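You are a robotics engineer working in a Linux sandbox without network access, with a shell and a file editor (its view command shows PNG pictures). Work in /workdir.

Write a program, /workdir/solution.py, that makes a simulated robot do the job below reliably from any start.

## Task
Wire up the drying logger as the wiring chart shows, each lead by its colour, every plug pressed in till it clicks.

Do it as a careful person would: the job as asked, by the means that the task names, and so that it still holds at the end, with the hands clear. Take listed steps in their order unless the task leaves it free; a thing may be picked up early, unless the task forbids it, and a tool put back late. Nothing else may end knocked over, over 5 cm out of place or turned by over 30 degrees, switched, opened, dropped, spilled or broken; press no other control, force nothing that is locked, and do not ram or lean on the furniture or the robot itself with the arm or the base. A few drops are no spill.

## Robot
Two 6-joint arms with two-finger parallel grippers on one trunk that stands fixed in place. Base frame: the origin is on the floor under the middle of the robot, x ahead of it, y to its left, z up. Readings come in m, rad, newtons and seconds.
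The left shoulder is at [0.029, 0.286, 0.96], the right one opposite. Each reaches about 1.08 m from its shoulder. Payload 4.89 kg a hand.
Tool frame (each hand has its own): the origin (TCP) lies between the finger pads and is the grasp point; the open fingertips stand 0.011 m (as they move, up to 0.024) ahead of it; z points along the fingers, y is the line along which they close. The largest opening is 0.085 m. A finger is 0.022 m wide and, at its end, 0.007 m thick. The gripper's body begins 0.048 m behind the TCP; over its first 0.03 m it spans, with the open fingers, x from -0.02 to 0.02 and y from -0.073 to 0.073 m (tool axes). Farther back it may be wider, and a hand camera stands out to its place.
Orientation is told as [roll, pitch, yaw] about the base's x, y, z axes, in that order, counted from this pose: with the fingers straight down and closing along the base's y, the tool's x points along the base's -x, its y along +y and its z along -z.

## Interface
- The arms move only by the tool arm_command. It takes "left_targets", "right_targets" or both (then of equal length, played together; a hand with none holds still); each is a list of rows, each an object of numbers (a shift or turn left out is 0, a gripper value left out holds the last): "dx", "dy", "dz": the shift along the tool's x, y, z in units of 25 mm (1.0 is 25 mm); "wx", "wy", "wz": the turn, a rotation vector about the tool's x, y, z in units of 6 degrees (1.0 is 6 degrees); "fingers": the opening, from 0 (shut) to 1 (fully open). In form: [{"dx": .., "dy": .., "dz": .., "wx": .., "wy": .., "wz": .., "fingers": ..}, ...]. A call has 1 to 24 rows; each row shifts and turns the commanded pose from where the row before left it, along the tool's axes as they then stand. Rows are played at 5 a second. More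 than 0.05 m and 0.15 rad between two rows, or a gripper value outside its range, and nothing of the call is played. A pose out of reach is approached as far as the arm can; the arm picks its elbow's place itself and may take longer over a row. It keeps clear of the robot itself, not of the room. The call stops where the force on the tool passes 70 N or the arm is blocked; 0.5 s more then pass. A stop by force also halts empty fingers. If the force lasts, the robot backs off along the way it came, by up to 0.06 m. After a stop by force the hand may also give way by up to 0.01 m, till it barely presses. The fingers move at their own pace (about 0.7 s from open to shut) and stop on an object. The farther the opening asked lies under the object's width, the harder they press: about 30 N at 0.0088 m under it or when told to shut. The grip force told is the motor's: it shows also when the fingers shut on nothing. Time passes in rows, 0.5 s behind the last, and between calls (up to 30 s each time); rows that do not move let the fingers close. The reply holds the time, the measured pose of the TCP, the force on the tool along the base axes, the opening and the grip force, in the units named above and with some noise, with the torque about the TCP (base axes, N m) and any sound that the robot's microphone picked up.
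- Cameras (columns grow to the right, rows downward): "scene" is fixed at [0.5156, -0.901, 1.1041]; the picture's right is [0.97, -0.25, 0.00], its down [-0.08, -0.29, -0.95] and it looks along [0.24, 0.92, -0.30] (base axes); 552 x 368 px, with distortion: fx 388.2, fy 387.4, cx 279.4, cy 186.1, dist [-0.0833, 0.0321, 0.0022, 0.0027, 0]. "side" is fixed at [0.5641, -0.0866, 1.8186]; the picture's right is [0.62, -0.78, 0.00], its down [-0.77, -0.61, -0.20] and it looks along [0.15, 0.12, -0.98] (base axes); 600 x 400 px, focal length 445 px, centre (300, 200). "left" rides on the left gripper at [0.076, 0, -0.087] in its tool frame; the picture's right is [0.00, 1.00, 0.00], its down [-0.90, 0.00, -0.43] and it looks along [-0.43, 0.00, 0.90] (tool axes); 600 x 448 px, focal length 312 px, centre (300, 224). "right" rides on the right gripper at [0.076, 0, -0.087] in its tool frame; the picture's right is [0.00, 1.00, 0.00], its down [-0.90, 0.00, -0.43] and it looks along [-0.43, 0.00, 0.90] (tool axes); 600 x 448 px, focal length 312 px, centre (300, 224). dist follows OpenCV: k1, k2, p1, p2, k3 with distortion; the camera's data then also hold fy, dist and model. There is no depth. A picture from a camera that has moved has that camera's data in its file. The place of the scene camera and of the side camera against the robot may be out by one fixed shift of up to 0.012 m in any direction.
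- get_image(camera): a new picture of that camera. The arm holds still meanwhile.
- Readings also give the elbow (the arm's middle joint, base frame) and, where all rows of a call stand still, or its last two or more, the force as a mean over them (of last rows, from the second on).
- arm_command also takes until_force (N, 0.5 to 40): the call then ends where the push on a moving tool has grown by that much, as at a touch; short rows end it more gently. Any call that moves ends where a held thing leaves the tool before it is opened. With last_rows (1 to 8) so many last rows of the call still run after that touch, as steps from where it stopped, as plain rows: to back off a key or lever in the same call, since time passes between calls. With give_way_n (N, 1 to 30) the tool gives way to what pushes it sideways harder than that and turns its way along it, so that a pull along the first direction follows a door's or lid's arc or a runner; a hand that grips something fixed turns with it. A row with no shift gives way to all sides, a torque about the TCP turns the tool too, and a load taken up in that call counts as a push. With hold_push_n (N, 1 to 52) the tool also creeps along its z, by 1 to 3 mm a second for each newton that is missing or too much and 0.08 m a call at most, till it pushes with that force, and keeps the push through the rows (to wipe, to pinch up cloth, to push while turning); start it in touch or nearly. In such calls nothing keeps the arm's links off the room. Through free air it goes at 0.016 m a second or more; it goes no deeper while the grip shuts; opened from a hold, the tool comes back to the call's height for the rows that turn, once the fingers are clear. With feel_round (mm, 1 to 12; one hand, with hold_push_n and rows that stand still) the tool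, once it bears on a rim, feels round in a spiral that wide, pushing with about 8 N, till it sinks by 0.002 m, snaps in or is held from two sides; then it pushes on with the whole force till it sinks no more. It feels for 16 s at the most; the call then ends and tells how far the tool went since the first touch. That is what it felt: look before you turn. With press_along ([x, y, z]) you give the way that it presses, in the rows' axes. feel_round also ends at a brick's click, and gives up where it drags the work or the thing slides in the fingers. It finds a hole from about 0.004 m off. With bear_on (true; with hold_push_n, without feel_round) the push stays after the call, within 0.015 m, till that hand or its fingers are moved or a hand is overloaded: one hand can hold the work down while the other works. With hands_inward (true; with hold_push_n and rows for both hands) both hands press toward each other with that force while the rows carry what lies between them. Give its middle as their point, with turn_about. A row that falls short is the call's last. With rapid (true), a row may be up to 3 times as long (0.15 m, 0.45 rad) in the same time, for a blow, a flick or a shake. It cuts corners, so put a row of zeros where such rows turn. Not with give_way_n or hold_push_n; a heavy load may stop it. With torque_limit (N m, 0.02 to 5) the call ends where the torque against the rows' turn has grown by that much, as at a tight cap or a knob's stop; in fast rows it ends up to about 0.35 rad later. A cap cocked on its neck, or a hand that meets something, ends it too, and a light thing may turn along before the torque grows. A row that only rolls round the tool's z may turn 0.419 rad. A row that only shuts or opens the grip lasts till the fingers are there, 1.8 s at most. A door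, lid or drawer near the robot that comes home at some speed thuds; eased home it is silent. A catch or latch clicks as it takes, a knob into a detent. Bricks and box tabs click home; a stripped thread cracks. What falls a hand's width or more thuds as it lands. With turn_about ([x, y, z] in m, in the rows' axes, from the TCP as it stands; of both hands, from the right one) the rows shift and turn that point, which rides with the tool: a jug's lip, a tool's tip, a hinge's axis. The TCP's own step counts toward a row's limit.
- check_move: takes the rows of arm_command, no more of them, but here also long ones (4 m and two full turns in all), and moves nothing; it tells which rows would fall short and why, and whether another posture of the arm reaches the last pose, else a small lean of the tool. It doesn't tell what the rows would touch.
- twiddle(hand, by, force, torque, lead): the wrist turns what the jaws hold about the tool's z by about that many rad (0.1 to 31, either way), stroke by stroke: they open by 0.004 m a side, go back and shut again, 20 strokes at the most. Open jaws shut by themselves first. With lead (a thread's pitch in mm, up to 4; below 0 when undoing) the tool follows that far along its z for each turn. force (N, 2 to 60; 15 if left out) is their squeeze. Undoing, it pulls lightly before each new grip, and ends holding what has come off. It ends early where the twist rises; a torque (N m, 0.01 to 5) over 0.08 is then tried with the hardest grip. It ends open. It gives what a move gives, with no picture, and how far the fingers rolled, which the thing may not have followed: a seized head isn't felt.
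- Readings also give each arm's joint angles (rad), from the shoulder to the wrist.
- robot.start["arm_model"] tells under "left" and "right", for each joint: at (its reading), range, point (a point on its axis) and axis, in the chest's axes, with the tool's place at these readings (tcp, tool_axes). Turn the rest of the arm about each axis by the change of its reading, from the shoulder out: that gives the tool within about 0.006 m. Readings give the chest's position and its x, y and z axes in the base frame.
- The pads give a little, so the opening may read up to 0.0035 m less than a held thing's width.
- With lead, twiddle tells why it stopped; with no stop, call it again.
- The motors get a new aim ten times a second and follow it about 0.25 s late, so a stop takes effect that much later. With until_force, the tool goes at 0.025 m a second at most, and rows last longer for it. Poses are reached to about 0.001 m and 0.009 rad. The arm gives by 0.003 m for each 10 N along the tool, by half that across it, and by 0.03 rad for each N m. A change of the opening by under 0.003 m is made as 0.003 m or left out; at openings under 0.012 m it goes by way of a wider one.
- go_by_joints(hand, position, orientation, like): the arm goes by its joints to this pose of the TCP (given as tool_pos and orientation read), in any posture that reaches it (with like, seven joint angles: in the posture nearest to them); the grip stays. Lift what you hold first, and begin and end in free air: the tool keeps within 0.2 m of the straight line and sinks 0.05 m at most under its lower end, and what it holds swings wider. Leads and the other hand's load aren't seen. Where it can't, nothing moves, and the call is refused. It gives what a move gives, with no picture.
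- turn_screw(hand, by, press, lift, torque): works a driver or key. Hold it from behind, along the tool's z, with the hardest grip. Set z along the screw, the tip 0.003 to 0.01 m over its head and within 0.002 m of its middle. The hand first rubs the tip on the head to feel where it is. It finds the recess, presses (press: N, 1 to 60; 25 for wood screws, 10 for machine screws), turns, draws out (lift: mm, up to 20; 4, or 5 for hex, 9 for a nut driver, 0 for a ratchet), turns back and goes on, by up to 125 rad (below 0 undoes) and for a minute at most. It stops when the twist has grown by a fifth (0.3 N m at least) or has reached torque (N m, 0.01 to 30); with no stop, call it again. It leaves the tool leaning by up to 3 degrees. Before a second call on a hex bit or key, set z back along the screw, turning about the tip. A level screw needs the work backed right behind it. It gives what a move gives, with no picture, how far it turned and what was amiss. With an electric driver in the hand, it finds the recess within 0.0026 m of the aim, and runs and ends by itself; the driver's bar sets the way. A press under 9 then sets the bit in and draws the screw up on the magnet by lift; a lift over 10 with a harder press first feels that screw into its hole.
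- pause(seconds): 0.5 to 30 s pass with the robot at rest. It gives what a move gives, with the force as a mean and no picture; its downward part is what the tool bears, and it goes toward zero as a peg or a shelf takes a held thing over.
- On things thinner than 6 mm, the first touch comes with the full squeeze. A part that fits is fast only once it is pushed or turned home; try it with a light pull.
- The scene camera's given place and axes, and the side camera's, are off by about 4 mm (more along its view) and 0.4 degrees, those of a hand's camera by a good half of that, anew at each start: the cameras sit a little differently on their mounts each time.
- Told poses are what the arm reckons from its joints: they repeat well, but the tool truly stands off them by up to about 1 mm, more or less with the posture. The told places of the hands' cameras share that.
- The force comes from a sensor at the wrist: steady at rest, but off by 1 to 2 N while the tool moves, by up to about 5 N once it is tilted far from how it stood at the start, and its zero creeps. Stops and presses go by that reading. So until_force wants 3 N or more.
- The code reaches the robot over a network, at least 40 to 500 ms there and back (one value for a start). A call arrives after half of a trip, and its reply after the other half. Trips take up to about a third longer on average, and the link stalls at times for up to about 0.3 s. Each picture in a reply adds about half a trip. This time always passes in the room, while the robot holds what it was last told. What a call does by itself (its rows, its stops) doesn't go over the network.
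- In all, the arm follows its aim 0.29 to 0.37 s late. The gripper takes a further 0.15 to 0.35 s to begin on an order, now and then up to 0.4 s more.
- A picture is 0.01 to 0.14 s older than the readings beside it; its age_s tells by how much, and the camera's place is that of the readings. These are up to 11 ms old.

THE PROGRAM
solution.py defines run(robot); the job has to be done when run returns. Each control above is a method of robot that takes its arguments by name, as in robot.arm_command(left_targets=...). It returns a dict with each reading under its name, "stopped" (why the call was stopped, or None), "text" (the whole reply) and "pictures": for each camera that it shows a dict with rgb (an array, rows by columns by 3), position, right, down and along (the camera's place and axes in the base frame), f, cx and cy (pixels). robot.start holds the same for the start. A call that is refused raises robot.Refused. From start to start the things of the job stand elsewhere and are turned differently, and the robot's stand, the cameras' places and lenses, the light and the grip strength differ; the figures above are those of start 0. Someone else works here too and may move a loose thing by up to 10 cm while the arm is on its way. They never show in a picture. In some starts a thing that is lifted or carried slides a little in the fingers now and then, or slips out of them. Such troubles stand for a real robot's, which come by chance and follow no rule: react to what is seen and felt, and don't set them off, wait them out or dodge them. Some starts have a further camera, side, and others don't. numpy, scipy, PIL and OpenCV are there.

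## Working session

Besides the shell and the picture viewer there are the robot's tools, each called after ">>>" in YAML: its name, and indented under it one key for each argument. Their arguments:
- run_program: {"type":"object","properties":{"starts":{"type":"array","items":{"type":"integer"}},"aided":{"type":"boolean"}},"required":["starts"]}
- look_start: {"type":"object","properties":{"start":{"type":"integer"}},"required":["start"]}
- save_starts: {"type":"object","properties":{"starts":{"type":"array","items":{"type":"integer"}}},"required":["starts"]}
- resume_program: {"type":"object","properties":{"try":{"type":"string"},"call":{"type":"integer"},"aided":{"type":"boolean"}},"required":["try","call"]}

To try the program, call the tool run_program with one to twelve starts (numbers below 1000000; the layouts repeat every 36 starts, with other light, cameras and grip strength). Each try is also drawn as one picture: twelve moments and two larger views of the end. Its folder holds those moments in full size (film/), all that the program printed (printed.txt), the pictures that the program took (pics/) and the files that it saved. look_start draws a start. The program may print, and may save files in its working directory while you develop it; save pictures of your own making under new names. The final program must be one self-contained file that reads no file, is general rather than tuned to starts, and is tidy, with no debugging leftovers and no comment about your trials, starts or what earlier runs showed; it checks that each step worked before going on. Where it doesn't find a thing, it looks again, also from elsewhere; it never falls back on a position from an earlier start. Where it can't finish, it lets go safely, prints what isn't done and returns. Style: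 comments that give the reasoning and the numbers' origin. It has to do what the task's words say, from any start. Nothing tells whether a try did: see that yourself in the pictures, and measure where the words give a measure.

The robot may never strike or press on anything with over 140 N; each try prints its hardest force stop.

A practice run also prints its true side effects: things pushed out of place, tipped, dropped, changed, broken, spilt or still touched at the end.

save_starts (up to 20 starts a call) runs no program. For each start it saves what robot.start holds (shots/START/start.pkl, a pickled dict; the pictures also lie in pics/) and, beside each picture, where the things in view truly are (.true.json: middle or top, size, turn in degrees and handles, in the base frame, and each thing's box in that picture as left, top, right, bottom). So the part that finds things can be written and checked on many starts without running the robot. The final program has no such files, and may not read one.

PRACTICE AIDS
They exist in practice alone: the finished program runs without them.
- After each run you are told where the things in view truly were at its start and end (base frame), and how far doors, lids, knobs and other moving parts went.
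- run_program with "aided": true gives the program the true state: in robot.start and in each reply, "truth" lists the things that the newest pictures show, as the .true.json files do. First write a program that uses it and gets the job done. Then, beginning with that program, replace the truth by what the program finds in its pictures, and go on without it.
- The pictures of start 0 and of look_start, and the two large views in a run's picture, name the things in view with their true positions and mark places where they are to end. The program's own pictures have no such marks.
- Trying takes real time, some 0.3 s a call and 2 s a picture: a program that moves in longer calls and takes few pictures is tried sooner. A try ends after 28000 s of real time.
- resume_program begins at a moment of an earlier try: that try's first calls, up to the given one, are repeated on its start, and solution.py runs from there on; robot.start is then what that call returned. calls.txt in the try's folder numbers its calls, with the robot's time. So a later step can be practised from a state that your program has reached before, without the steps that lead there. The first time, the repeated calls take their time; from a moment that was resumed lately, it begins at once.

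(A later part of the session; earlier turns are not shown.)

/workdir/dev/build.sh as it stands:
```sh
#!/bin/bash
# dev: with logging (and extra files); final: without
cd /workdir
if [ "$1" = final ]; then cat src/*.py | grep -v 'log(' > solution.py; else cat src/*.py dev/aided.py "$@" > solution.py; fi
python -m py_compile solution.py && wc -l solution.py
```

```bash
cd /workdir && cat src/c_camera.py src/d_board.py src/e_leads.py; cat dev/aided.py; ls dev
```

```text
# ---------------------------------------------------------------- pictures

class View:
    """One picture of a hand camera. `mount` is the camera's misfit: shift and turn in its axes."""

    def __init__(self, hand, picture, mount):
        self.hand, self.mount = hand, mount
        self.rgb = picture['rgb'].astype(np.float32)
        self.told_place = np.array(picture['position'])
        self.told_axes = np.c_[picture['right'], picture['down'], picture['along']]
        self.focal, self.centre = picture['f'], np.array([picture['cx'], picture['cy']]) - 0.5

    def frame(self, mount=None):
        mount = self.mount if mount is None else mount
        return self.told_place + self.told_axes @ mount[:3], self.told_axes @ turn(mount[3:], 1)

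    def project(self, points, mount=None):
        place, axes = self.frame(mount)
        local = (points - place) @ axes
        return self.centre + self.focal * local[..., :2] / np.maximum(local[..., 2:], 1e-3)

    def sample(self, points, image=None):
        """The picture's values at a grid of points in space, and where they are in view."""
        pixels = self.project(points).astype(np.float32)
        image = self.rgb if image is None else image
        values = cv2.remap(image, pixels[..., 0], pixels[..., 1], cv2.INTER_LINEAR,
                           borderMode=cv2.BORDER_REPLICATE)
        inside = ((pixels > 1) & (pixels < np.array(image.shape[1::-1]) - 2)).all(axis=-1)
        return values, inside

    def behind_hand(self, points):
        """Where the own gripper hides points; its outline at PICK_OPENING, read off a picture."""
        across, down = np.moveaxis((self.project(points) - self.centre) / self.focal, -1, 0)
        return down > np.interp(np.abs(across), [0.19, 0.27, 0.55, 1.1], [0.06, 0.25, 0.26, 0.78])


def grid(origin, rows, columns, down=(1., 0., 0.), across=(0., 1., 0.)):
    return (np.asarray(origin) + np.multiply.outer(rows, down)[:, None]
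            + np.multiply.outer(columns, across)[None])


def span(half, step):
    return np.arange(-round(half / step), round(half / step) + 1) * step


def peak(scores):
    """Row and column of the highest score, to a fraction of a cell, and that score."""
    cell = np.array(np.unravel_index(scores.argmax(), scores.shape))
    fine = cell.astype(float)
    for axis, step in enumerate(np.eye(2, dtype=int)):
        if 0 < cell[axis] < scores.shape[axis] - 1:
            before, at, after = (scores[tuple(cell + k * step)] for k in (-1, 0, 1))
            fine[axis] += 0.5 * (before - after) / min(before - 2 * at + after, -1e-9)
    return fine, scores.max()


# ---------------------------------------------------------------- the board

# The labelled sockets, measured on the board: metres to the left of the logger's middle, and
# the height of the housing's top over the table.
SOCKETS = {'BOOK': (0.31, 0.0455), 'AIR': (0.195, 0.0455), 'IN 1': (0.095, 0.0495),
           'IN 2': (0.057, 0.0495), 'IN 3': (0.019, 0.0495), 'IN 4': (-0.019, 0.0495),
           'OUT 1': (-0.057, 0.0495), 'OUT 2': (-0.095, 0.0495), 'DRIP': (-0.18, 0.0455),
           'FAN': (-0.275, 0.0455), 'ALARM': (-0.37, 0.0455)}
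TABLE_GUESS = 0.74  # a common table height; the fit to the rings corrects it


def ring_scores(view, points, step):
    """How much each grid point looks like a socket: a 4 mm hole in a brighter 10 mm ring."""
    grey, inside = view.sample(points, view.rgb.mean(axis=2))
    radius = np.hypot(*np.meshgrid(span(0.004, step), span(0.004, step)))
    disc = (radius <= 0.0038).astype(np.float32)
    ring = np.clip((radius - 0.0012) / 0.0014, 0, 1).astype(np.float32)
    ring = (ring - np.average(ring, weights=disc)) * disc
    grey -= grey.mean()
    spread = cv2.filter2D(grey ** 2, -1, disc) - cv2.filter2D(grey, -1, disc) ** 2 / disc.sum()
    # The added 3 grey levels keep mere grain from scoring.
    scores = cv2.filter2D(grey, -1, ring / np.linalg.norm(ring)) / np.sqrt(spread + 9 * disc.sum())
    return scores * cv2.erode(inside.astype(np.uint8), disc.astype(np.uint8), borderValue=0)


def find_ring(view, place, reach):
    """The socket within reach of a place, at that place's height, or None."""
    way = place - view.frame()[0]
    if way[2] > -0.28 * np.linalg.norm(way):  # too flat a view to show a ring
        return None
    step = 0.00025
    offsets = span(reach + 0.004, step)
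    cell, score = peak(ring_scores(view, grid(place, offsets, offsets), step))
    shift = offsets[0] + cell * step
    # The score is a correlation, near 1 for a ring; lettering and edges stay under 0.88.
    return place + np.r_[shift, 0] if score > 0.88 and np.abs(shift).max() < reach - step else None


class Board:
    """The row of sockets and the hand cameras' misfits, fitted together to all rings seen."""

    def __init__(self):
        self.pose = None  # x, y of the logger's middle socket line, table height, turn
        self.mount = {hand: np.zeros(6) for hand in SIDE}
        self.sightings = []

    def socket(self, name, pose=None):
        pose = self.pose if pose is None else pose
        left, height = SOCKETS[name]
        return pose[:3] + left * heading(pose[3] + np.pi / 2) + height * UP

    def locate(self, views):
        """Slides the row over the pictures till most sockets fall on rings; gives the share that does."""
        step, xs, ys = 0.001, np.arange(0.72, 1.04, 0.001), np.arange(-0.62, 0.62, 0.001)
        points = grid([0, 0, TABLE_GUESS + 0.048], xs, ys)
        rings = np.max([ring_scores(view, points, step) for view in views], axis=0)
        # Widened by the cameras' error, so that both hands' pictures agree.
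        rings = cv2.GaussianBlur(cv2.dilate(np.clip((rings - 0.6) / 0.4, 0, 1), np.ones((7, 7))), (0, 0), 1.5)
        best = 0
        for angle in deg(np.arange(-15, 15.1, 0.4)):
            total = sum(np.roll(rings, -np.round(left * heading(angle + np.pi / 2)[:2] / step).astype(int), (0, 1))
                        for left, _ in SOCKETS.values())
            cell, score = peak(total)
            if score > best:
                best, self.pose = score, np.r_[[xs[0], ys[0]] + cell * step, TABLE_GUESS, angle]
        return best / len(SOCKETS)

    def add(self, view, reach):
        """Notes the rings that a picture shows within reach of the sockets' supposed places."""
        for name in SOCKETS:
            ring = find_ring(view, self.socket(name), reach)
            if ring is not None:
                self.sightings.append((view, name, view.project(ring)))

    def fit(self):
        """A ring is read to 0.4 pixels; a hand camera sits about 2 mm and 0.25 degrees off its told place."""
        prior = np.tile([0.002] * 3 + [0.004] * 3, 2)

        def misfit(x):
            mounts = dict(zip(SIDE, x[4:].reshape(2, 6)))
            errors = [view.project(self.socket(name, x[:4]), mounts[view.hand]) - pixel
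                      for view, name, pixel in self.sightings]
            return np.r_[np.ravel(errors) / 0.4, x[4:] / prior]

        start = np.r_[self.pose, self.mount['left'], self.mount['right']]
        x = least_squares(misfit, start, loss='soft_l1', x_scale=0.001).x
        self.pose = x[:4]
        self.mount['left'][:], self.mount['right'][:] = x[4:].reshape(2, 6)

    @property
    def table(self):
        return self.pose[2]


# ---------------------------------------------------------------- the leads on the table

COLOURS = ('blue', 'green', 'white', 'red', 'yellow')
# A plug, measured in pictures: a six-sided body 28 mm long and 13 mm wide that lies with its axis
# 6 mm over the table, a 14 mm pin ahead of it and a boot behind. The cord is 5 mm thick.
AXIS_HEIGHT = 0.006
TIP = 0.028  # from the body's middle
CELL = 0.001
ON_TOP = 0.25  # a cord shows at least this share of its plugs' colour where nothing lies on it


class Plug:
    """A plug that lies on the table: its body's middle and the way its pin points."""

    def __init__(self, colour, centre, azimuth):
        self.colour, self.centre, self.azimuth = colour, np.array(centre), azimuth

    def turned(self, angle):
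        return Plug(self.colour, self.centre, self.azimuth + angle)

    def points(self, along, across):
        return grid(self.centre, along, across, heading(self.azimuth), heading(self.azimuth + np.pi / 2))

    def offset(self, place):
        """How far a place lies ahead of the plug and to its left."""
        return ((place - self.centre) @ turn(UP, self.azimuth))[:2]


def tints(rgb):
    """How far a colour leans toward each lead's, in grey levels."""
    red, green, blue = np.moveaxis(np.float32(rgb), -1, 0)
    yellow = np.maximum(np.minimum(red, green) - blue, 0)
    return {'blue': np.maximum(blue - np.maximum(red, green), 0),
            'green': np.maximum(green - np.maximum(red, blue), 0),
            'white': np.minimum(np.minimum(red, green), blue) - 0.5 * yellow,
            'red': red - 1.3 * np.maximum(green, blue),  # the factor cancels most of the table's red
            'yellow': yellow}


def disc(width):
    return cv2.getStructuringElement(cv2.MORPH_ELLIPSE, (width, width))


class Table:
    """The table from its front edge up to the board, seen from above, and the leads on it."""

    def __init__(self, views, board, colours):
        self.corner = board.pose[:3] + [-0.284, -0.62, AXIS_HEIGHT]
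        points = grid(self.corner, np.arange(0, 0.27, CELL), np.arange(0, 1.2, CELL))
        before_board = (points - board.pose[:3]) @ heading(board.pose[3]) < -0.037
        nearest = np.full(points.shape[:2], np.inf)
        self.maps = {colour: np.zeros(nearest.shape, np.float32) for colour in COLOURS}
        for view in views:
            rgb, seen = view.sample(points)
            distance = np.linalg.norm(points - view.frame()[0], axis=-1)
            seen &= before_board & ~view.behind_hand(points) & (distance < 0.6)
            if not seen.any():
                continue
            # A median over 5 cm holds the bare table's colour and its glare, but no lead.
            rgb[~seen] = np.median(rgb[seen], axis=0)
            bare = cv2.medianBlur(rgb.astype(np.uint8), 51)
            here, ground, level = tints(rgb), tints(bare), bare.mean(axis=2) + 10
            seen &= distance < nearest
            nearest[seen] = distance[seen]
            for colour in COLOURS:
                self.maps[colour][seen] = (np.maximum(here[colour] - ground[colour], 0) / level)[seen]
        self.plugs = {colour: self.find_plugs(colour) for colour in colours}
        # Each cell goes to the lead that shows most in it, measured against that lead's plugs.
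        self.shares = {colour: self.maps[colour] / min([p.level for p in self.plugs.get(colour, [])], default=0.9)
                       for colour in COLOURS}
        most = np.max(list(self.shares.values()), axis=0).clip(min=0.4)
        self.masks = {colour: cv2.morphologyEx(np.uint8(share >= most), cv2.MORPH_OPEN, disc(3))  # drops scratches
                      for colour, share in self.shares.items()}

    def at(self, image, points, order=1):
        cells = np.moveaxis((points[..., :2] - self.corner[:2]) / CELL, -1, 0)
        return ndimage.map_coordinates(np.float32(image), cells, order=order)

    def find_plugs(self, colour):
        """Up to two plugs of a colour: blobs too thick for a cord, then judged by their shape."""
        thick = cv2.GaussianBlur(cv2.morphologyEx(self.maps[colour], cv2.MORPH_OPEN, disc(7)), (0, 0), 4)
        found = []
        for _ in range(8):
            cell = np.unravel_index(thick.argmax(), thick.shape)
            if thick[cell] < 0.1:
                break
            cv2.circle(thick, (int(cell[1]), int(cell[0])), 13, 0, -1)
            plug = Plug(colour, self.corner + np.r_[cell, 0] * CELL, 0)
            self.fit(plug, span(0.01, 0.002), deg(np.arange(0, 360, 10)))
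            self.fit(plug, span(0.003, 0.0005), deg(np.arange(-8, 9, 2)))
            found.append(plug)
        kept = []
        for plug in sorted(found, key=lambda plug: -plug.score):
            same = any((np.abs(other.offset(plug.centre)) < [0.035, 0.009]).all() for other in kept)
            faint = plug.level < max([0.2] + [0.4 * other.level for other in kept])
            if plug.score > 0.35 * plug.level and not same and not faint:
                kept.append(plug)
        return kept[:2]

    def fit(self, plug, shifts, turns):
        """Moves a plug to where its body and boot are filled and their surroundings are not."""
        poses = np.array(list(itertools.product(shifts, shifts, turns))) + np.r_[plug.centre[:2], plug.azimuth]

        def mean(along, across):  # in mm from the body's middle
            spots = np.add.outer(along, 1j * np.array(across)).ravel() / 1000
            places = (poses[:, 0] + 1j * poses[:, 1])[:, None] + np.exp(1j * poses[:, 2:]) * spots
            return self.at(self.maps[plug.colour], np.dstack([places.real, places.imag])).mean(axis=1)

        body = np.array([mean(np.linspace(2, 14, 5) * u, [3.5 * v, 5 * v]) for u in (-1, 1) for v in (-1, 1)])
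        boot = mean([-18, -21, -24, -27], [-1, 1])
        flanks = np.array([mean(np.linspace(-12, 12, 5), [8 * v, 10 * v]) for v in (-1, 1)])
        ends = (mean([16, 18, 20], [-4.5, 4.5]) + mean([-17, -19, -22, -26], [-6, 6])) / 2
        best = (body.mean(axis=0) + 0.3 * boot - 0.5 * flanks.mean(axis=0) - 0.5 * ends).argmax()
        plug.centre[:2], plug.azimuth = poses[best, :2], wrap(poses[best, 2])
        plug.level = body[:, best].mean()
        plug.score = min(body[:, best].min(), 1.5 * boot[best]) - (flanks[:, best].min() + ends[best]) / 2

    def refine(self, plug, view):
        """Centres a plug on its outline in one close view."""
        lengthwise = span(0.022, 0.0005), [-0.0052, -0.0046, 0.0046, 0.0052]  # beside pin and boot
        crosswise = span(0.009, 0.001), span(0.0095, 0.0005)
        for spots, angle in [(lengthwise, 0), (crosswise, np.pi / 2)] * 2:
            points, way = plug.points(*spots), heading(plug.azimuth + angle)
            filled = np.clip((self.at(self.maps[plug.colour], points) / plug.level - 0.25) / 0.3, 1e-9, 1)
            plug.centre += way * np.average((points - plug.centre) @ way, weights=filled)
        # The outline's ends are those of the body's top, which a slanting view shifts.
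        ray, way = plug.centre - view.frame()[0], heading(plug.azimuth)
        plug.centre += way * 0.003 * (ray @ way) / ray[2]

    def uppermost(self, colour):
        """Where no other loose cord lies on a lead."""
        others = np.max([share for other, share in self.shares.items() if other != colour], axis=0)
        on_top = np.uint8(self.shares[colour] - 0.4 * others > ON_TOP)  # blur lets a covered cord shine through
        for plug in self.plugs[colour]:  # glare may bleach a plug's top
            cv2.circle(on_top, self.cell(plug.centre)[::-1], 8, 1, -1)
        # A wired cord only hangs in the way, and a plug slides off a cord that is lifted.
        harmless = np.zeros_like(on_top)
        for other in set(COLOURS) - {colour}:
            if other not in self.plugs:
                harmless |= cv2.dilate(self.masks[other], disc(7))
            for plug in self.plugs.get(other, []):
                ends = [self.cell(plug.centre + along * heading(plug.azimuth))[::-1] for along in (-0.01, 0.02)]
                cv2.line(harmless, *ends, 1, 19)
        return on_top | harmless & cv2.dilate(on_top, disc(31))

    def cell(self, place):
        return tuple(np.clip((place - self.corner)[:2] / CELL, 0, np.array(self.maps['red'].shape) - 1).astype(int).tolist())

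    def is_free(self, colour):
        """Whether no other lead lies on a lead between its plugs."""
        on_top = self.uppermost(colour)
        on_top[0] = 1  # a loop may hang over the front edge
        parts = ndimage.label(on_top, np.ones((3, 3)))[0]
        first, second = (parts[self.cell(plug.centre)] for plug in self.plugs[colour])
        return first == second

    def leg(self, plug):
        """The places along a cord from its plug up to where it passes under another lead."""
        on_top = self.uppermost(plug.colour)
        reached = np.zeros_like(on_top)
        reached[self.cell(plug.centre)] = 1
        places = [plug.centre]
        while True:
            front = cv2.dilate(reached, np.ones((3, 3))) & on_top & ~reached
            if not front.any():
                return np.array(places)
            places.append(self.corner + np.r_[np.argwhere(front).mean(axis=0), 0] * CELL)
            reached |= front

    def shows(self, colour, place):
        """Whether a lead passes within 6 mm of a place."""
        return self.at(self.masks[colour], grid(place, span(0.006, CELL), span(0.006, CELL))).any()

    def centroid(self, colour):
        return self.corner + np.r_[ndimage.center_of_mass(self.masks[colour]), 0] * CELL

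    def crowding(self, plug, along, across=(-0.02, 0.02)):
        """Square millimetres of cords and other plugs beside a stretch of a plug."""
        across = np.arange(*across, CELL) + CELL / 2
        points = plug.points(np.arange(*along, CELL), across)
        # Seen at a slant, the plug's own body may look up to 22 mm wide.
        return sum(self.at(mask, points)[:, np.abs(across) > (0.011 if colour == plug.colour else 0.005)].sum()
                   for colour, mask in self.masks.items())

    def clutter(self, plug, reach):
        """Square millimetres of other leads round a plug."""
        points = plug.points(span(reach + 0.005, CELL), span(reach, CELL))
        return sum(self.at(mask, points).sum() for colour, mask in self.masks.items() if colour != plug.colour)

import pickle, traceback, time, copy
np.set_printoptions(precision=4, suppress=True, linewidth=250)
_LOG = open('log.txt', 'w')
def log(*a): print(*a, file=_LOG, flush=True)
Plug.__repr__ = lambda p: f'{p.colour[0]}({p.centre[0]:.4f},{p.centre[1]:.4f})@{np.degrees(p.azimuth):.0f}'
def as_plug(t): return Plug(t['name'][:-5], np.array(t['centre']) - 0.002 * heading(deg(t['yaw'] + 90)), wrap(deg(t['yaw'] + 90)))
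class Spy:
    def __init__(self, robot): self.r = robot; self.n = 0; self.start = robot.start; self.Refused = robot.Refused; self.last = {}
    def __getattr__(self, name):
        def f(**k):
            self.n += 1
            r = getattr(self.r, name)(**k)
            if name == 'get_image': self.last = r
            elif (r['stopped'] and 'as was asked' not in r['stopped']) or r.get('heard') not in (None, 'snap'): log(f'   [{self.n}] {r.get("clock")} stopped', (r['stopped'] or '')[:110], 'heard', r.get('heard'), r['left_gripper_width'], r['right_gripper_width'])
            return r
        return f
class Dev(Job):
    records = []
    def __init__(self, robot):
        super().__init__(Spy(robot)); Dev.it = self
    def truth(self): return [t for t in self.robot.last.get('truth', []) if 'plug' in t['name']]
    def look(self, hand):
        v = super().look(hand)
        self.records.append((self.robot.n, hand, self.robot.last['pictures'][hand], self.arms.pose(hand), self.robot.last.get('truth'), dict(self.held)))
        for h in self.held:
            tip = self.arms.point(h, self.held[h]); axes = self.arms.pose(h)[1]
            way = axes @ np.array([.7071, 0, .7071])
            if self.truth():
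                t = min(self.truth(), key=lambda t: np.linalg.norm(t['centre'] - tip + 0.026 * way))
                d = t['centre'] - tip + 0.026 * way
                if h == hand: log(f'   [{self.robot.n}] inhand', h, 'along %.1f across %.1f side %.1f' % (1000 * d @ way, 1000 * d @ np.cross(axes[:, 1], way), 1000 * d @ axes[:, 1]), 'tilt', t['tilt'], t['yaw'])
        return v
    def sight(self, hand, plug, reach):
        p, table = super().sight(hand, plug, reach)
        e = ''
        if self.truth():
            t = min(self.truth(), key=lambda t: np.linalg.norm(t['centre'] - p.centre)); tilt = t['tilt']
            if abs(wrap(deg(t['yaw'] + 90) - p.azimuth)) > 2: t = dict(t, yaw=t['yaw'] + 180)
            t = as_plug(t)
            e = np.round(t.offset(p.centre) * 1000, 1), round(np.degrees(wrap(p.azimuth - t.azimuth))), tilt
        log(f'   [{self.robot.n}] sight', hand, p, 'crowd %.0f' % table.crowding(p, GRIPPED), 'score %.2f/%.2f' % (p.score / p.level, p.level), 'err', *e)
        return p, table
    def show(self, name):
        cam = 'side' if 'side' in self.robot.start['pictures'] else 'scene'
        r = self.robot.get_image(camera=cam)
        cv2.imwrite(f's{self.robot.n:03d}_{name}.png', r['pictures'][cam]['rgb'][..., ::-1])
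Job = Dev
_run = run
def run(robot):
    try:
        _run(robot)
    except Exception:
        log(traceback.format_exc()); print('CRASH')
    j = Dev.it
    log('plugged', len(j.plugged), len(j.clicked), j.tries, j.arms.reading['clock'])
    pickle.dump((j.board.pose, j.board.mount, j.records), open('records.pkl', 'wb'))
aided.py
base.py
build.sh
collect.py
crop.py
data.py
e1.py
e2.py
e3.py
e4.py
fake.py
k1.py
m1.py
m2.py
m3.py
park.py
sheet.py
src_v1
src_v2
summ.py
survey.py
t_bias.py
t_bias2.py
t_bias3.py
t_board.py
t_decide.py
t_hook.py
t_kin.py
t_link.py
t_plugs.py
t_reach.py
t_shift.py
t_top.py
v1.py
v2.py
v3.py
v4.py
v5.py
v6.py
v7.py
x1.py
x2.py
x3.py
x_off.py
```

```bash
cd /workdir && dev/build.sh && grep -c x_off solution.py; tail -5 solution.py
```

```text
1268 solution.py
0
    except Exception:
        log(traceback.format_exc()); print('CRASH')
    j = Dev.it
    log('plugged', len(j.plugged), len(j.clicked), j.tries, j.arms.reading['clock'])
    pickle.dump((j.board.pose, j.board.mount, j.records), open('records.pkl', 'wb'))
```

>>> run_program:
  starts: [121,122,123,124,125,128,129,130,131,133,135,136]
  aided: false

```text
start 121: the program ran to its end; ended at 567 s after 279 calls; force stops 0; side effects: none; picture: runs/022_start121/film.png
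truly, at the start (base frame, m): green lead middle [0.697, 0.123, 0.744]; green plug middle [0.813, 0.147, 0.746], turned -92.0 degrees; green plug middle [0.81, 0.09, 0.746], turned -92.0 degrees; blue lead middle [0.68, 0.214, 0.743]; blue plug middle [0.788, 0.263, 0.746], turned -80.0 degrees; blue plug middle [0.797, 0.208, 0.746], turned -80.0 degrees; white lead middle [0.663, -0.013, 0.743]; white plug middle [0.781, -0.019, 0.746], turned -107.0 degrees; white plug middle [0.765, -0.073, 0.746], turned -107.0 degrees; yellow lead middle [0.673, -0.293, 0.743]; yellow plug middle [0.79, -0.275, 0.746], turned -95.0 degrees; yellow plug middle [0.785, -0.331, 0.746], turned -95.0 degrees; red lead middle [0.633, -0.151, 0.742]; red plug middle [0.75, -0.134, 0.746], turned -96.0 degrees; red plug middle [0.745, -0.19, 0.746], turned -96.0 degrees
truly, at the end (base frame, m): green lead middle [0.865, 0.222, 0.796]; green plug middle [0.885, 0.33, 0.797], turned 84.0 degrees; green plug middle [0.885, 0.115, 0.801], turned 101.0 degrees; blue lead middle [0.86, 0.107, 0.797]; blue plug middle [0.885, 0.215, 0.797], turned 81.0 degrees; blue plug middle [0.885, 0.001, 0.801], turned 102.0 degrees; white lead middle [0.858, -0.052, 0.794]; white plug middle [0.885, 0.039, 0.801], turned 82.0 degrees; white plug middle [0.885, -0.16, 0.797], turned 101.0 degrees; yellow lead middle [0.861, -0.135, 0.793]; yellow plug middle [0.885, -0.037, 0.801], turned 81.0 degrees; yellow plug middle [0.885, -0.255, 0.797], turned 101.0 degrees; red lead middle [0.865, -0.212, 0.81]; red plug middle [0.885, -0.075, 0.801], turned 80.0 degrees; red plug middle [0.885, -0.35, 0.797], turned 99.0 degrees
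All ten plugs clicked home.

start 122: the program ran to its end; ended at 491 s after 278 calls; force stops 0; side effects: none; picture: runs/022_start122/film.png
truly, at the start (base frame, m): green lead middle [0.643, 0.165, 0.743]; green plug middle [0.759, 0.141, 0.746], turned -115.0 degrees; green plug middle [0.735, 0.091, 0.746], turned -115.0 degrees; blue lead middle [0.67, 0.273, 0.744]; blue plug middle [0.782, 0.312, 0.746], turned -84.0 degrees; blue plug middle [0.787, 0.255, 0.746], turned -84.0 degrees; white lead middle [0.698, -0.046, 0.743]; white plug middle [0.816, -0.041, 0.746], turned -102.0 degrees; white plug middle [0.804, -0.096, 0.746], turned -102.0 degrees; yellow lead middle [0.593, -0.359, 0.741]; yellow plug middle [0.683, -0.282, 0.746], turned -63.0 degrees; yellow plug middle [0.708, -0.332, 0.746], turned -63.0 degrees; red lead middle [0.666, -0.199, 0.743]; red plug middle [0.769, -0.141, 0.746], turned -74.0 degrees; red plug middle [0.784, -0.195, 0.746], turned -74.0 degrees
truly, at the end (base frame, m): green lead middle [0.863, 0.219, 0.798]; green plug middle [0.885, 0.33, 0.797], turned 81.0 degrees; green plug middle [0.885, 0.115, 0.802], turned 106.0 degrees; blue lead middle [0.861, 0.097, 0.794]; blue plug middle [0.885, 0.215, 0.797], turned 82.0 degrees; blue plug middle [0.885, 0.001, 0.801], turned 106.0 degrees; white lead middle [0.857, -0.059, 0.796]; white plug middle [0.885, 0.039, 0.801], turned 81.0 degrees; white plug middle [0.885, -0.16, 0.797], turned 101.0 degrees; yellow lead middle [0.861, -0.146, 0.797]; yellow plug middle [0.885, -0.037, 0.801], turned 83.0 degrees; yellow plug middle [0.885, -0.255, 0.797], turned 103.0 degrees; red lead middle [0.87, -0.21, 0.809]; red plug middle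 [0.885, -0.075, 0.801], turned 83.0 degrees; red plug middle [0.885, -0.35, 0.797], turned 100.0 degrees
All ten plugs clicked home.

start 123: the program ran to its end; ended at 915 s after 395 calls; force stops 0; side effects: none; picture: runs/022_start123/film.png
truly, at the start (base frame, m): green lead middle [0.687, 0.129, 0.743]; green plug middle [0.803, 0.108, 0.746], turned -114.0 degrees; green plug middle [0.78, 0.057, 0.746], turned -114.0 degrees; blue lead middle [0.672, 0.288, 0.743]; blue plug middle [0.784, 0.25, 0.746], turned -123.0 degrees; blue plug middle [0.754, 0.203, 0.746], turned -123.0 degrees; white lead middle [0.7, -0.037, 0.743]; white plug middle [0.812, -0.002, 0.746], turned -87.0 degrees; white plug middle [0.816, -0.058, 0.746], turned -87.0 degrees; yellow lead middle [0.653, -0.465, 0.743]; yellow plug middle [0.749, -0.396, 0.746], turned -68.0 degrees; yellow plug middle [0.77, -0.448, 0.746], turned -68.0 degrees; red lead middle [0.645, -0.315, 0.743]; red plug middle [0.74, -0.245, 0.746], turned -67.0 degrees; red plug middle [0.762, -0.296, 0.746], turned -67.0 degrees
truly, at the end (base frame, m): green lead middle [0.869, 0.124, 0.797]; green plug middle [0.885, 0.23, 0.797], turned 84.0 degrees; green plug middle [0.885, 0.015, 0.801], turned 103.0 degrees; blue lead middle [0.858, 0.008, 0.799]; blue plug middle [0.885, 0.115, 0.797], turned 58.0 degrees; blue plug middle [0.885, -0.099, 0.801], turned 91.0 degrees; white lead middle [0.858, -0.151, 0.792]; white plug middle [0.885, -0.061, 0.801], turned 79.0 degrees; white plug middle [0.885, -0.26, 0.797], turned 102.0 degrees; yellow lead middle [0.859, -0.246, 0.799]; yellow plug middle [0.885, -0.137, 0.801], turned 82.0 degrees; yellow plug middle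 [0.885, -0.355, 0.797], turned 98.0 degrees; red lead middle [0.868, -0.312, 0.809]; red plug middle [0.885, -0.175, 0.801], turned 83.0 degrees; red plug middle [0.885, -0.45, 0.797], turned 99.0 degrees
Trying again: the left hand missed its plug.
Trying again: the left hand missed its plug.
Trying again: the left hand missed its plug.
All ten plugs clicked home.

start 124: the program ran to its end; ended at 2414 s after 912 calls; force stops 0; side effects: none; picture: runs/022_start124/film.png
truly, at the start (base frame, m): green lead middle [0.652, 0.135, 0.745]; green plug middle [0.771, 0.166, 0.746], turned -85.0 degrees; green plug middle [0.763, 0.103, 0.747], turned -98.0 degrees; blue lead middle [0.627, 0.231, 0.743]; blue plug middle [0.713, 0.311, 0.746], turned -60.0 degrees; blue plug middle [0.74, 0.262, 0.746], turned -61.0 degrees; white lead middle [0.683, 0.061, 0.743]; white plug middle [0.799, 0.041, 0.746], turned -113.0 degrees; white plug middle [0.777, -0.01, 0.746], turned -113.0 degrees; yellow lead middle [0.702, -0.282, 0.743]; yellow plug middle [0.817, -0.255, 0.746], turned -91.0 degrees; yellow plug middle [0.816, -0.311, 0.746], turned -91.0 degrees; red lead middle [0.634, -0.119, 0.743]; red plug middle [0.752, -0.113, 0.746], turned -101.0 degrees; red plug middle [0.742, -0.168, 0.746], turned -101.0 degrees
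truly, at the end (base frame, m): green lead middle [0.774, -0.166, 0.747]; green plug middle [0.762, -0.213, 0.749], turned 13.0 degrees; green plug middle [0.697, -0.155, 0.749], turned 107.0 degrees; blue lead middle [0.839, 0.09, 0.814]; blue plug middle [0.885, 0.215, 0.797], turned 76.0 degrees; blue plug middle [0.885, 0.001, 0.801], turned 109.0 degrees; white lead middle [0.858, -0.06, 0.798]; white plug middle [0.885, 0.039, 0.801], turned 78.0 degrees; white plug middle [0.885, -0.16, 0.797], turned 107.0 degrees; yellow lead middle [0.864, -0.137, 0.793]; yellow plug middle [0.885, -0.037, 0.801], turned 81.0 degrees; yellow plug middle [0.885, -0.255, 0.797], turned 100.0 degrees; red lead middle [0.869, -0.213, 0.807]; red plug middle [0.885, -0.075, 0.801], turned 79.0 degrees; red plug middle [0.885, -0.35, 0.797], turned 100.0 degrees
Trying again: the right hand missed its plug.
Trying again: the right hand missed its plug.
Not done: the green lead's plug in BOOK; the green lead's plug in IN 1.

start 125: the program ran to its end; ended at 807 s after 367 calls; force stops 1, the hardest at 97 N; side effects: none; picture: runs/022_start125/film.png
truly, at the start (base frame, m): green lead middle [0.689, 0.09, 0.743]; green plug middle [0.795, 0.142, 0.746], turned -78.0 degrees; green plug middle [0.806, 0.088, 0.746], turned -80.0 degrees; blue lead middle [0.669, 0.369, 0.743]; blue plug middle [0.786, 0.385, 0.746], turned -96.0 degrees; blue plug middle [0.78, 0.329, 0.746], turned -96.0 degrees; white lead middle [0.656, -0.017, 0.745]; white plug middle [0.758, 0.029, 0.746], turned -83.0 degrees; white plug middle [0.779, -0.023, 0.746], turned -77.0 degrees; yellow lead middle [0.659, -0.265, 0.743]; yellow plug middle [0.777, -0.256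, 0.746], turned -99.0 degrees; yellow plug middle [0.768, -0.311, 0.746], turned -99.0 degrees; red lead middle [0.639, -0.11, 0.743]; red plug middle [0.755, -0.091, 0.746], turned -92.0 degrees; red plug middle [0.752, -0.146, 0.746], turned -95.0 degrees
truly, at the end (base frame, m): green lead middle [0.858, 0.221, 0.797]; green plug middle [0.885, 0.33, 0.797], turned 80.0 degrees; green plug middle [0.885, 0.115, 0.801], turned 105.0 degrees; blue lead middle [0.859, 0.102, 0.794]; blue plug middle [0.885, 0.215, 0.797], turned 83.0 degrees; blue plug middle [0.885, 0.001, 0.801], turned 107.0 degrees; white lead middle [0.832, -0.081, 0.848]; white plug middle [0.885, 0.039, 0.801], turned 93.0 degrees; white plug middle [0.885, -0.16, 0.797], turned -69.0 degrees; yellow lead middle [0.862, -0.135, 0.793]; yellow plug middle [0.885, -0.037, 0.801], turned 81.0 degrees; yellow plug middle [0.885, -0.255, 0.797], turned 100.0 degrees; red lead middle [0.865, -0.21, 0.817]; red plug middle [0.885, -0.075, 0.801], turned 78.0 degrees; red plug middle [0.885, -0.35, 0.797], turned 102.0 degrees
Trying again: a white plug is not where it was.
Trying again: a move was stopped: stopped in row 5 (right hand): the force on the tool passed its limit at 97 N (the readings are from after the stop); the commanded pose is now the measured one.
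All ten plugs clicked home.

start 128: the program ran to its end; ended at 543 s after 295 calls; force stops 0; side effects: none; picture: runs/022_start128/film.png
truly, at the start (base frame, m): green lead middle [0.644, 0.184, 0.743]; green plug middle [0.759, 0.159, 0.746], turned -116.0 degrees; green plug middle [0.735, 0.109, 0.746], turned -116.0 degrees; blue lead middle [0.643, 0.351, 0.743]; blue plug middle [0.759, 0.33, 0.746], turned -114.0 degrees; blue plug middle [0.736, 0.279, 0.746], turned -114.0 degrees; white lead middle [0.662, -0.063, 0.743]; white plug middle [0.746, 0.019, 0.746], turned -59.0 degrees; white plug middle [0.775, -0.029, 0.746], turned -58.0 degrees; yellow lead middle [0.675, -0.307, 0.743]; yellow plug middle [0.787, -0.269, 0.746], turned -85.0 degrees; yellow plug middle [0.792, -0.324, 0.746], turned -85.0 degrees; red lead middle [0.685, -0.189, 0.743]; red plug middle [0.801, -0.155, 0.746], turned -81.0 degrees; red plug middle [0.798, -0.204, 0.746], turned -88.0 degrees
truly, at the end (base frame, m): green lead middle [0.863, 0.22, 0.797]; green plug middle [0.885, 0.33, 0.797], turned 82.0 degrees; green plug middle [0.885, 0.115, 0.801], turned 103.0 degrees; blue lead middle [0.86, 0.108, 0.797]; blue plug middle [0.885, 0.215, 0.797], turned 83.0 degrees; blue plug middle [0.885, 0.001, 0.801], turned 104.0 degrees; white lead middle [0.86, -0.055, 0.794]; white plug middle [0.885, 0.039, 0.801], turned 83.0 degrees; white plug middle [0.885, -0.16, 0.797], turned 96.0 degrees; yellow lead middle [0.862, -0.146, 0.797]; yellow plug middle [0.885, -0.037, 0.801], turned 83.0 degrees; yellow plug middle [0.885, -0.255, 0.797], turned 100.0 degrees; red lead middle [0.869, -0.213, 0.807]; red plug middle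 [0.885, -0.075, 0.801], turned 81.0 degrees; red plug middle [0.885, -0.35, 0.797], turned 96.0 degrees
All ten plugs clicked home.

start 129: the program ran to its end; ended at 498 s after 273 calls; force stops 0; side effects: none; picture: runs/022_start129/film.png
truly, at the start (base frame, m): green lead middle [0.656, 0.106, 0.743]; green plug middle [0.765, 0.151, 0.746], turned -82.0 degrees; green plug middle [0.773, 0.095, 0.746], turned -82.0 degrees; blue lead middle [0.705, 0.271, 0.743]; blue plug middle [0.822, 0.287, 0.746], turned -96.0 degrees; blue plug middle [0.816, 0.232, 0.746], turned -96.0 degrees; white lead middle [0.702, -0.006, 0.743]; white plug middle [0.819, -0.022, 0.746], turned -111.0 degrees; white plug middle [0.799, -0.074, 0.746], turned -111.0 degrees; yellow lead middle [0.617, -0.323, 0.742]; yellow plug middle [0.728, -0.284, 0.746], turned -85.0 degrees; yellow plug middle [0.734, -0.339, 0.746], turned -85.0 degrees; red lead middle [0.629, -0.173, 0.742]; red plug middle [0.712, -0.089, 0.746], turned -59.0 degrees; red plug middle [0.741, -0.137, 0.746], turned -59.0 degrees
truly, at the end (base frame, m): green lead middle [0.864, 0.219, 0.799]; green plug middle [0.885, 0.33, 0.797], turned 83.0 degrees; green plug middle [0.885, 0.115, 0.801], turned 105.0 degrees; blue lead middle [0.861, 0.101, 0.794]; blue plug middle [0.885, 0.215, 0.797], turned 83.0 degrees; blue plug middle [0.885, 0.001, 0.801], turned 103.0 degrees; white lead middle [0.861, -0.061, 0.797]; white plug middle [0.885, 0.039, 0.801], turned 80.0 degrees; white plug middle [0.885, -0.16, 0.797], turned 99.0 degrees; yellow lead middle [0.86, -0.144, 0.798]; yellow plug middle [0.885, -0.037, 0.801], turned 77.0 degrees; yellow plug middle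 [0.885, -0.255, 0.797], turned 101.0 degrees; red lead middle [0.867, -0.212, 0.808]; red plug middle [0.885, -0.075, 0.801], turned 81.0 degrees; red plug middle [0.885, -0.35, 0.797], turned 104.0 degrees
All ten plugs clicked home.

start 130: the program ran to its end; ended at 610 s after 309 calls; force stops 0; side effects: none; picture: runs/022_start130/film.png
truly, at the start (base frame, m): green lead middle [0.675, 0.221, 0.744]; green plug middle [0.793, 0.223, 0.746], turned -102.0 degrees; green plug middle [0.781, 0.168, 0.746], turned -104.0 degrees; blue lead middle [0.712, 0.31, 0.743]; blue plug middle [0.823, 0.352, 0.746], turned -83.0 degrees; blue plug middle [0.828, 0.297, 0.746], turned -85.0 degrees; white lead middle [0.708, 0.007, 0.743]; white plug middle [0.811, 0.063, 0.746], turned -75.0 degrees; white plug middle [0.826, 0.009, 0.746], turned -75.0 degrees; yellow lead middle [0.681, -0.404, 0.743]; yellow plug middle [0.765, -0.321, 0.746], turned -59.0 degrees; yellow plug middle [0.794, -0.369, 0.746], turned -59.0 degrees; red lead middle [0.606, -0.153, 0.742]; red plug middle [0.71, -0.097, 0.746], turned -75.0 degrees; red plug middle [0.724, -0.151, 0.746], turned -75.0 degrees
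truly, at the end (base frame, m): green lead middle [0.869, 0.225, 0.797]; green plug middle [0.885, 0.33, 0.797], turned 82.0 degrees; green plug middle [0.885, 0.115, 0.801], turned 103.0 degrees; blue lead middle [0.862, 0.109, 0.797]; blue plug middle [0.885, 0.215, 0.797], turned 83.0 degrees; blue plug middle [0.885, 0.001, 0.801], turned 102.0 degrees; white lead middle [0.857, -0.053, 0.792]; white plug middle [0.885, 0.039, 0.801], turned 81.0 degrees; white plug middle [0.885, -0.16, 0.797], turned 104.0 degrees; yellow lead middle [0.858, -0.143, 0.8]; yellow plug middle [0.885, -0.037, 0.801], turned 79.0 degrees; yellow plug middle [0.885, -0.255, 0.797], turned 100.0 degrees; red lead middle [0.865, -0.212, 0.809]; red plug middle [0.885, -0.075, 0.801], turned 77.0 degrees; red plug middle [0.885, -0.35, 0.797], turned 105.0 degrees
All ten plugs clicked home.

start 131: the program ran to its end; ended at 573 s after 287 calls; force stops 0; side effects: none; picture: runs/022_start131/film.png
truly, at the start (base frame, m): green lead middle [0.639, 0.176, 0.743]; green plug middle [0.752, 0.143, 0.746], turned -120.0 degrees; green plug middle [0.724, 0.094, 0.746], turned -120.0 degrees; blue lead middle [0.596, 0.338, 0.741]; blue plug middle [0.713, 0.351, 0.746], turned -97.0 degrees; blue plug middle [0.706, 0.297, 0.746], turned -97.0 degrees; white lead middle [0.689, -0.048, 0.743]; white plug middle [0.784, 0.019, 0.746], turned -71.0 degrees; white plug middle [0.807, -0.032, 0.746], turned -69.0 degrees; yellow lead middle [0.612, -0.363, 0.742]; yellow plug middle [0.709, -0.295, 0.746], turned -69.0 degrees; yellow plug middle [0.729, -0.347, 0.746], turned -69.0 degrees; red lead middle [0.677, -0.084, 0.745]; red plug middle [0.788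, -0.124, 0.747], turned -123.0 degrees; red plug middle [0.758, -0.171, 0.746], turned -119.0 degrees
truly, at the end (base frame, m): green lead middle [0.862, 0.224, 0.796]; green plug middle [0.885, 0.33, 0.797], turned 80.0 degrees; green plug middle [0.885, 0.115, 0.801], turned 105.0 degrees; blue lead middle [0.857, 0.11, 0.799]; blue plug middle [0.885, 0.215, 0.797], turned 75.0 degrees; blue plug middle [0.885, 0.001, 0.801], turned 105.0 degrees; white lead middle [0.859, -0.057, 0.793]; white plug middle [0.885, 0.039, 0.801], turned 80.0 degrees; white plug middle [0.885, -0.16, 0.797], turned 101.0 degrees; yellow lead middle [0.86, -0.141, 0.801]; yellow plug middle [0.885, -0.037, 0.801], turned 79.0 degrees; yellow plug middle [0.885, -0.255, 0.797], turned 103.0 degrees; red lead middle [0.869, -0.212, 0.807]; red plug middle [0.885, -0.075, 0.801], turned 80.0 degrees; red plug middle [0.885, -0.35, 0.797], turned 99.0 degrees
All ten plugs clicked home.

start 133: the program ran to its end; ended at 605 s after 314 calls; force stops 0; side effects: none; picture: runs/022_start133/film.png
truly, at the start (base frame, m): green lead middle [0.632, 0.074, 0.744]; green plug middle [0.725, 0.151, 0.746], turned -66.0 degrees; green plug middle [0.746, 0.098, 0.747], turned -63.0 degrees; blue lead middle [0.703, 0.357, 0.743]; blue plug middle [0.813, 0.4, 0.746], turned -82.0 degrees; blue plug middle [0.82, 0.345, 0.746], turned -82.0 degrees; white lead middle [0.663, 0.014, 0.744]; white plug middle [0.774, 0.057, 0.746], turned -82.0 degrees; white plug middle [0.78, 0.003, 0.746], turned -83.0 degrees; yellow lead middle [0.65, -0.298, 0.743]; yellow plug middle [0.767, -0.286, 0.746], turned -98.0 degrees; yellow plug middle [0.759, -0.342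, 0.746], turned -98.0 degrees; red lead middle [0.687, -0.078, 0.743]; red plug middle [0.8, -0.047, 0.746], turned -87.0 degrees; red plug middle [0.803, -0.103, 0.746], turned -89.0 degrees
truly, at the end (base frame, m): green lead middle [0.861, 0.221, 0.796]; green plug middle [0.885, 0.33, 0.797], turned 85.0 degrees; green plug middle [0.885, 0.115, 0.801], turned 105.0 degrees; blue lead middle [0.864, 0.097, 0.794]; blue plug middle [0.885, 0.215, 0.797], turned 86.0 degrees; blue plug middle [0.885, 0.001, 0.801], turned 104.0 degrees; white lead middle [0.86, -0.061, 0.799]; white plug middle [0.885, 0.039, 0.801], turned 84.0 degrees; white plug middle [0.885, -0.16, 0.797], turned 110.0 degrees; yellow lead middle [0.866, -0.136, 0.798]; yellow plug middle [0.885, -0.037, 0.801], turned 86.0 degrees; yellow plug middle [0.885, -0.255, 0.797], turned 103.0 degrees; red lead middle [0.863, -0.211, 0.813]; red plug middle [0.885, -0.075, 0.801], turned 80.0 degrees; red plug middle [0.885, -0.35, 0.797], turned 104.0 degrees
All ten plugs clicked home.

start 135: the program ran to its end; ended at 499 s after 260 calls; force stops 0; side effects: none; picture: runs/022_start135/film.png
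truly, at the start (base frame, m): green lead middle [0.698, 0.131, 0.743]; green plug middle [0.814, 0.153, 0.746], turned -93.0 degrees; green plug middle [0.811, 0.097, 0.746], turned -93.0 degrees; blue lead middle [0.673, 0.309, 0.743]; blue plug middle [0.785, 0.344, 0.746], turned -86.0 degrees; blue plug middle [0.789, 0.288, 0.746], turned -86.0 degrees; white lead middle [0.705, -0.075, 0.743]; white plug middle [0.814, -0.031, 0.746], turned -82.0 degrees; white plug middle [0.822, -0.086, 0.746], turned -82.0 degrees; yellow lead middle [0.592, -0.261, 0.74]; yellow plug middle [0.708, -0.252, 0.746], turned -103.0 degrees; yellow plug middle [0.701, -0.309, 0.746], turned -99.0 degrees; red lead middle [0.603, -0.163, 0.743]; red plug middle [0.706, -0.106, 0.747], turned -74.0 degrees; red plug middle [0.72, -0.16, 0.746], turned -78.0 degrees
truly, at the end (base frame, m): green lead middle [0.864, 0.223, 0.796]; green plug middle [0.885, 0.33, 0.797], turned 84.0 degrees; green plug middle [0.885, 0.115, 0.801], turned 103.0 degrees; blue lead middle [0.859, 0.102, 0.794]; blue plug middle [0.885, 0.215, 0.797], turned 81.0 degrees; blue plug middle [0.885, 0.001, 0.801], turned 104.0 degrees; white lead middle [0.855, -0.061, 0.796]; white plug middle [0.885, 0.039, 0.801], turned 81.0 degrees; white plug middle [0.885, -0.16, 0.797], turned 105.0 degrees; yellow lead middle [0.85, -0.145, 0.803]; yellow plug middle [0.885, -0.037, 0.801], turned 70.0 degrees; yellow plug middle [0.885, -0.255, 0.797], turned 106.0 degrees; red lead middle [0.866, -0.212, 0.808]; red plug middle [0.885, -0.075, 0.801], turned 82.0 degrees; red plug middle [0.885, -0.35, 0.797], turned 108.0 degrees
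All ten plugs clicked home.

start 136: the program ran to its end; ended at 550 s after 297 calls; force stops 0; side effects: none; picture: runs/022_start136/film.png
truly, at the start (base frame, m): green lead middle [0.702, 0.167, 0.743]; green plug middle [0.807, 0.221, 0.746], turned -76.0 degrees; green plug middle [0.82, 0.167, 0.746], turned -76.0 degrees; blue lead middle [0.711, 0.368, 0.743]; blue plug middle [0.825, 0.341, 0.746], turned -118.0 degrees; blue plug middle [0.799, 0.291, 0.746], turned -117.0 degrees; white lead middle [0.687, 0.007, 0.743]; white plug middle [0.802, -0.018, 0.746], turned -116.0 degrees; white plug middle [0.778, -0.068, 0.746], turned -116.0 degrees; yellow lead middle [0.706, -0.262, 0.743]; yellow plug middle [0.822, -0.284, 0.746], turned -114.0 degrees; yellow plug middle [0.799, -0.334, 0.746], turned -114.0 degrees; red lead middle [0.687, -0.161, 0.744]; red plug middle [0.805, -0.166, 0.746], turned -105.0 degrees; red plug middle [0.79, -0.22, 0.747], turned -108.0 degrees
truly, at the end (base frame, m): green lead middle [0.862, 0.223, 0.796]; green plug middle [0.885, 0.33, 0.797], turned 82.0 degrees; green plug middle [0.885, 0.115, 0.801], turned 104.0 degrees; blue lead middle [0.86, 0.098, 0.795]; blue plug middle [0.885, 0.215, 0.797], turned 82.0 degrees; blue plug middle [0.885, 0.001, 0.801], turned 103.0 degrees; white lead middle [0.859, -0.061, 0.797]; white plug middle [0.885, 0.039, 0.801], turned 83.0 degrees; white plug middle [0.885, -0.16, 0.797], turned 104.0 degrees; yellow lead middle [0.862, -0.143, 0.798]; yellow plug middle [0.885, -0.037, 0.801], turned 83.0 degrees; yellow plug middle [0.885, -0.255, 0.797], turned 101.0 degrees; red lead middle [0.868, -0.212, 0.807]; red plug middle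 [0.885, -0.075, 0.801], turned 83.0 degrees; red plug middle [0.885, -0.35, 0.797], turned 104.0 degrees
All ten plugs clicked home.
```

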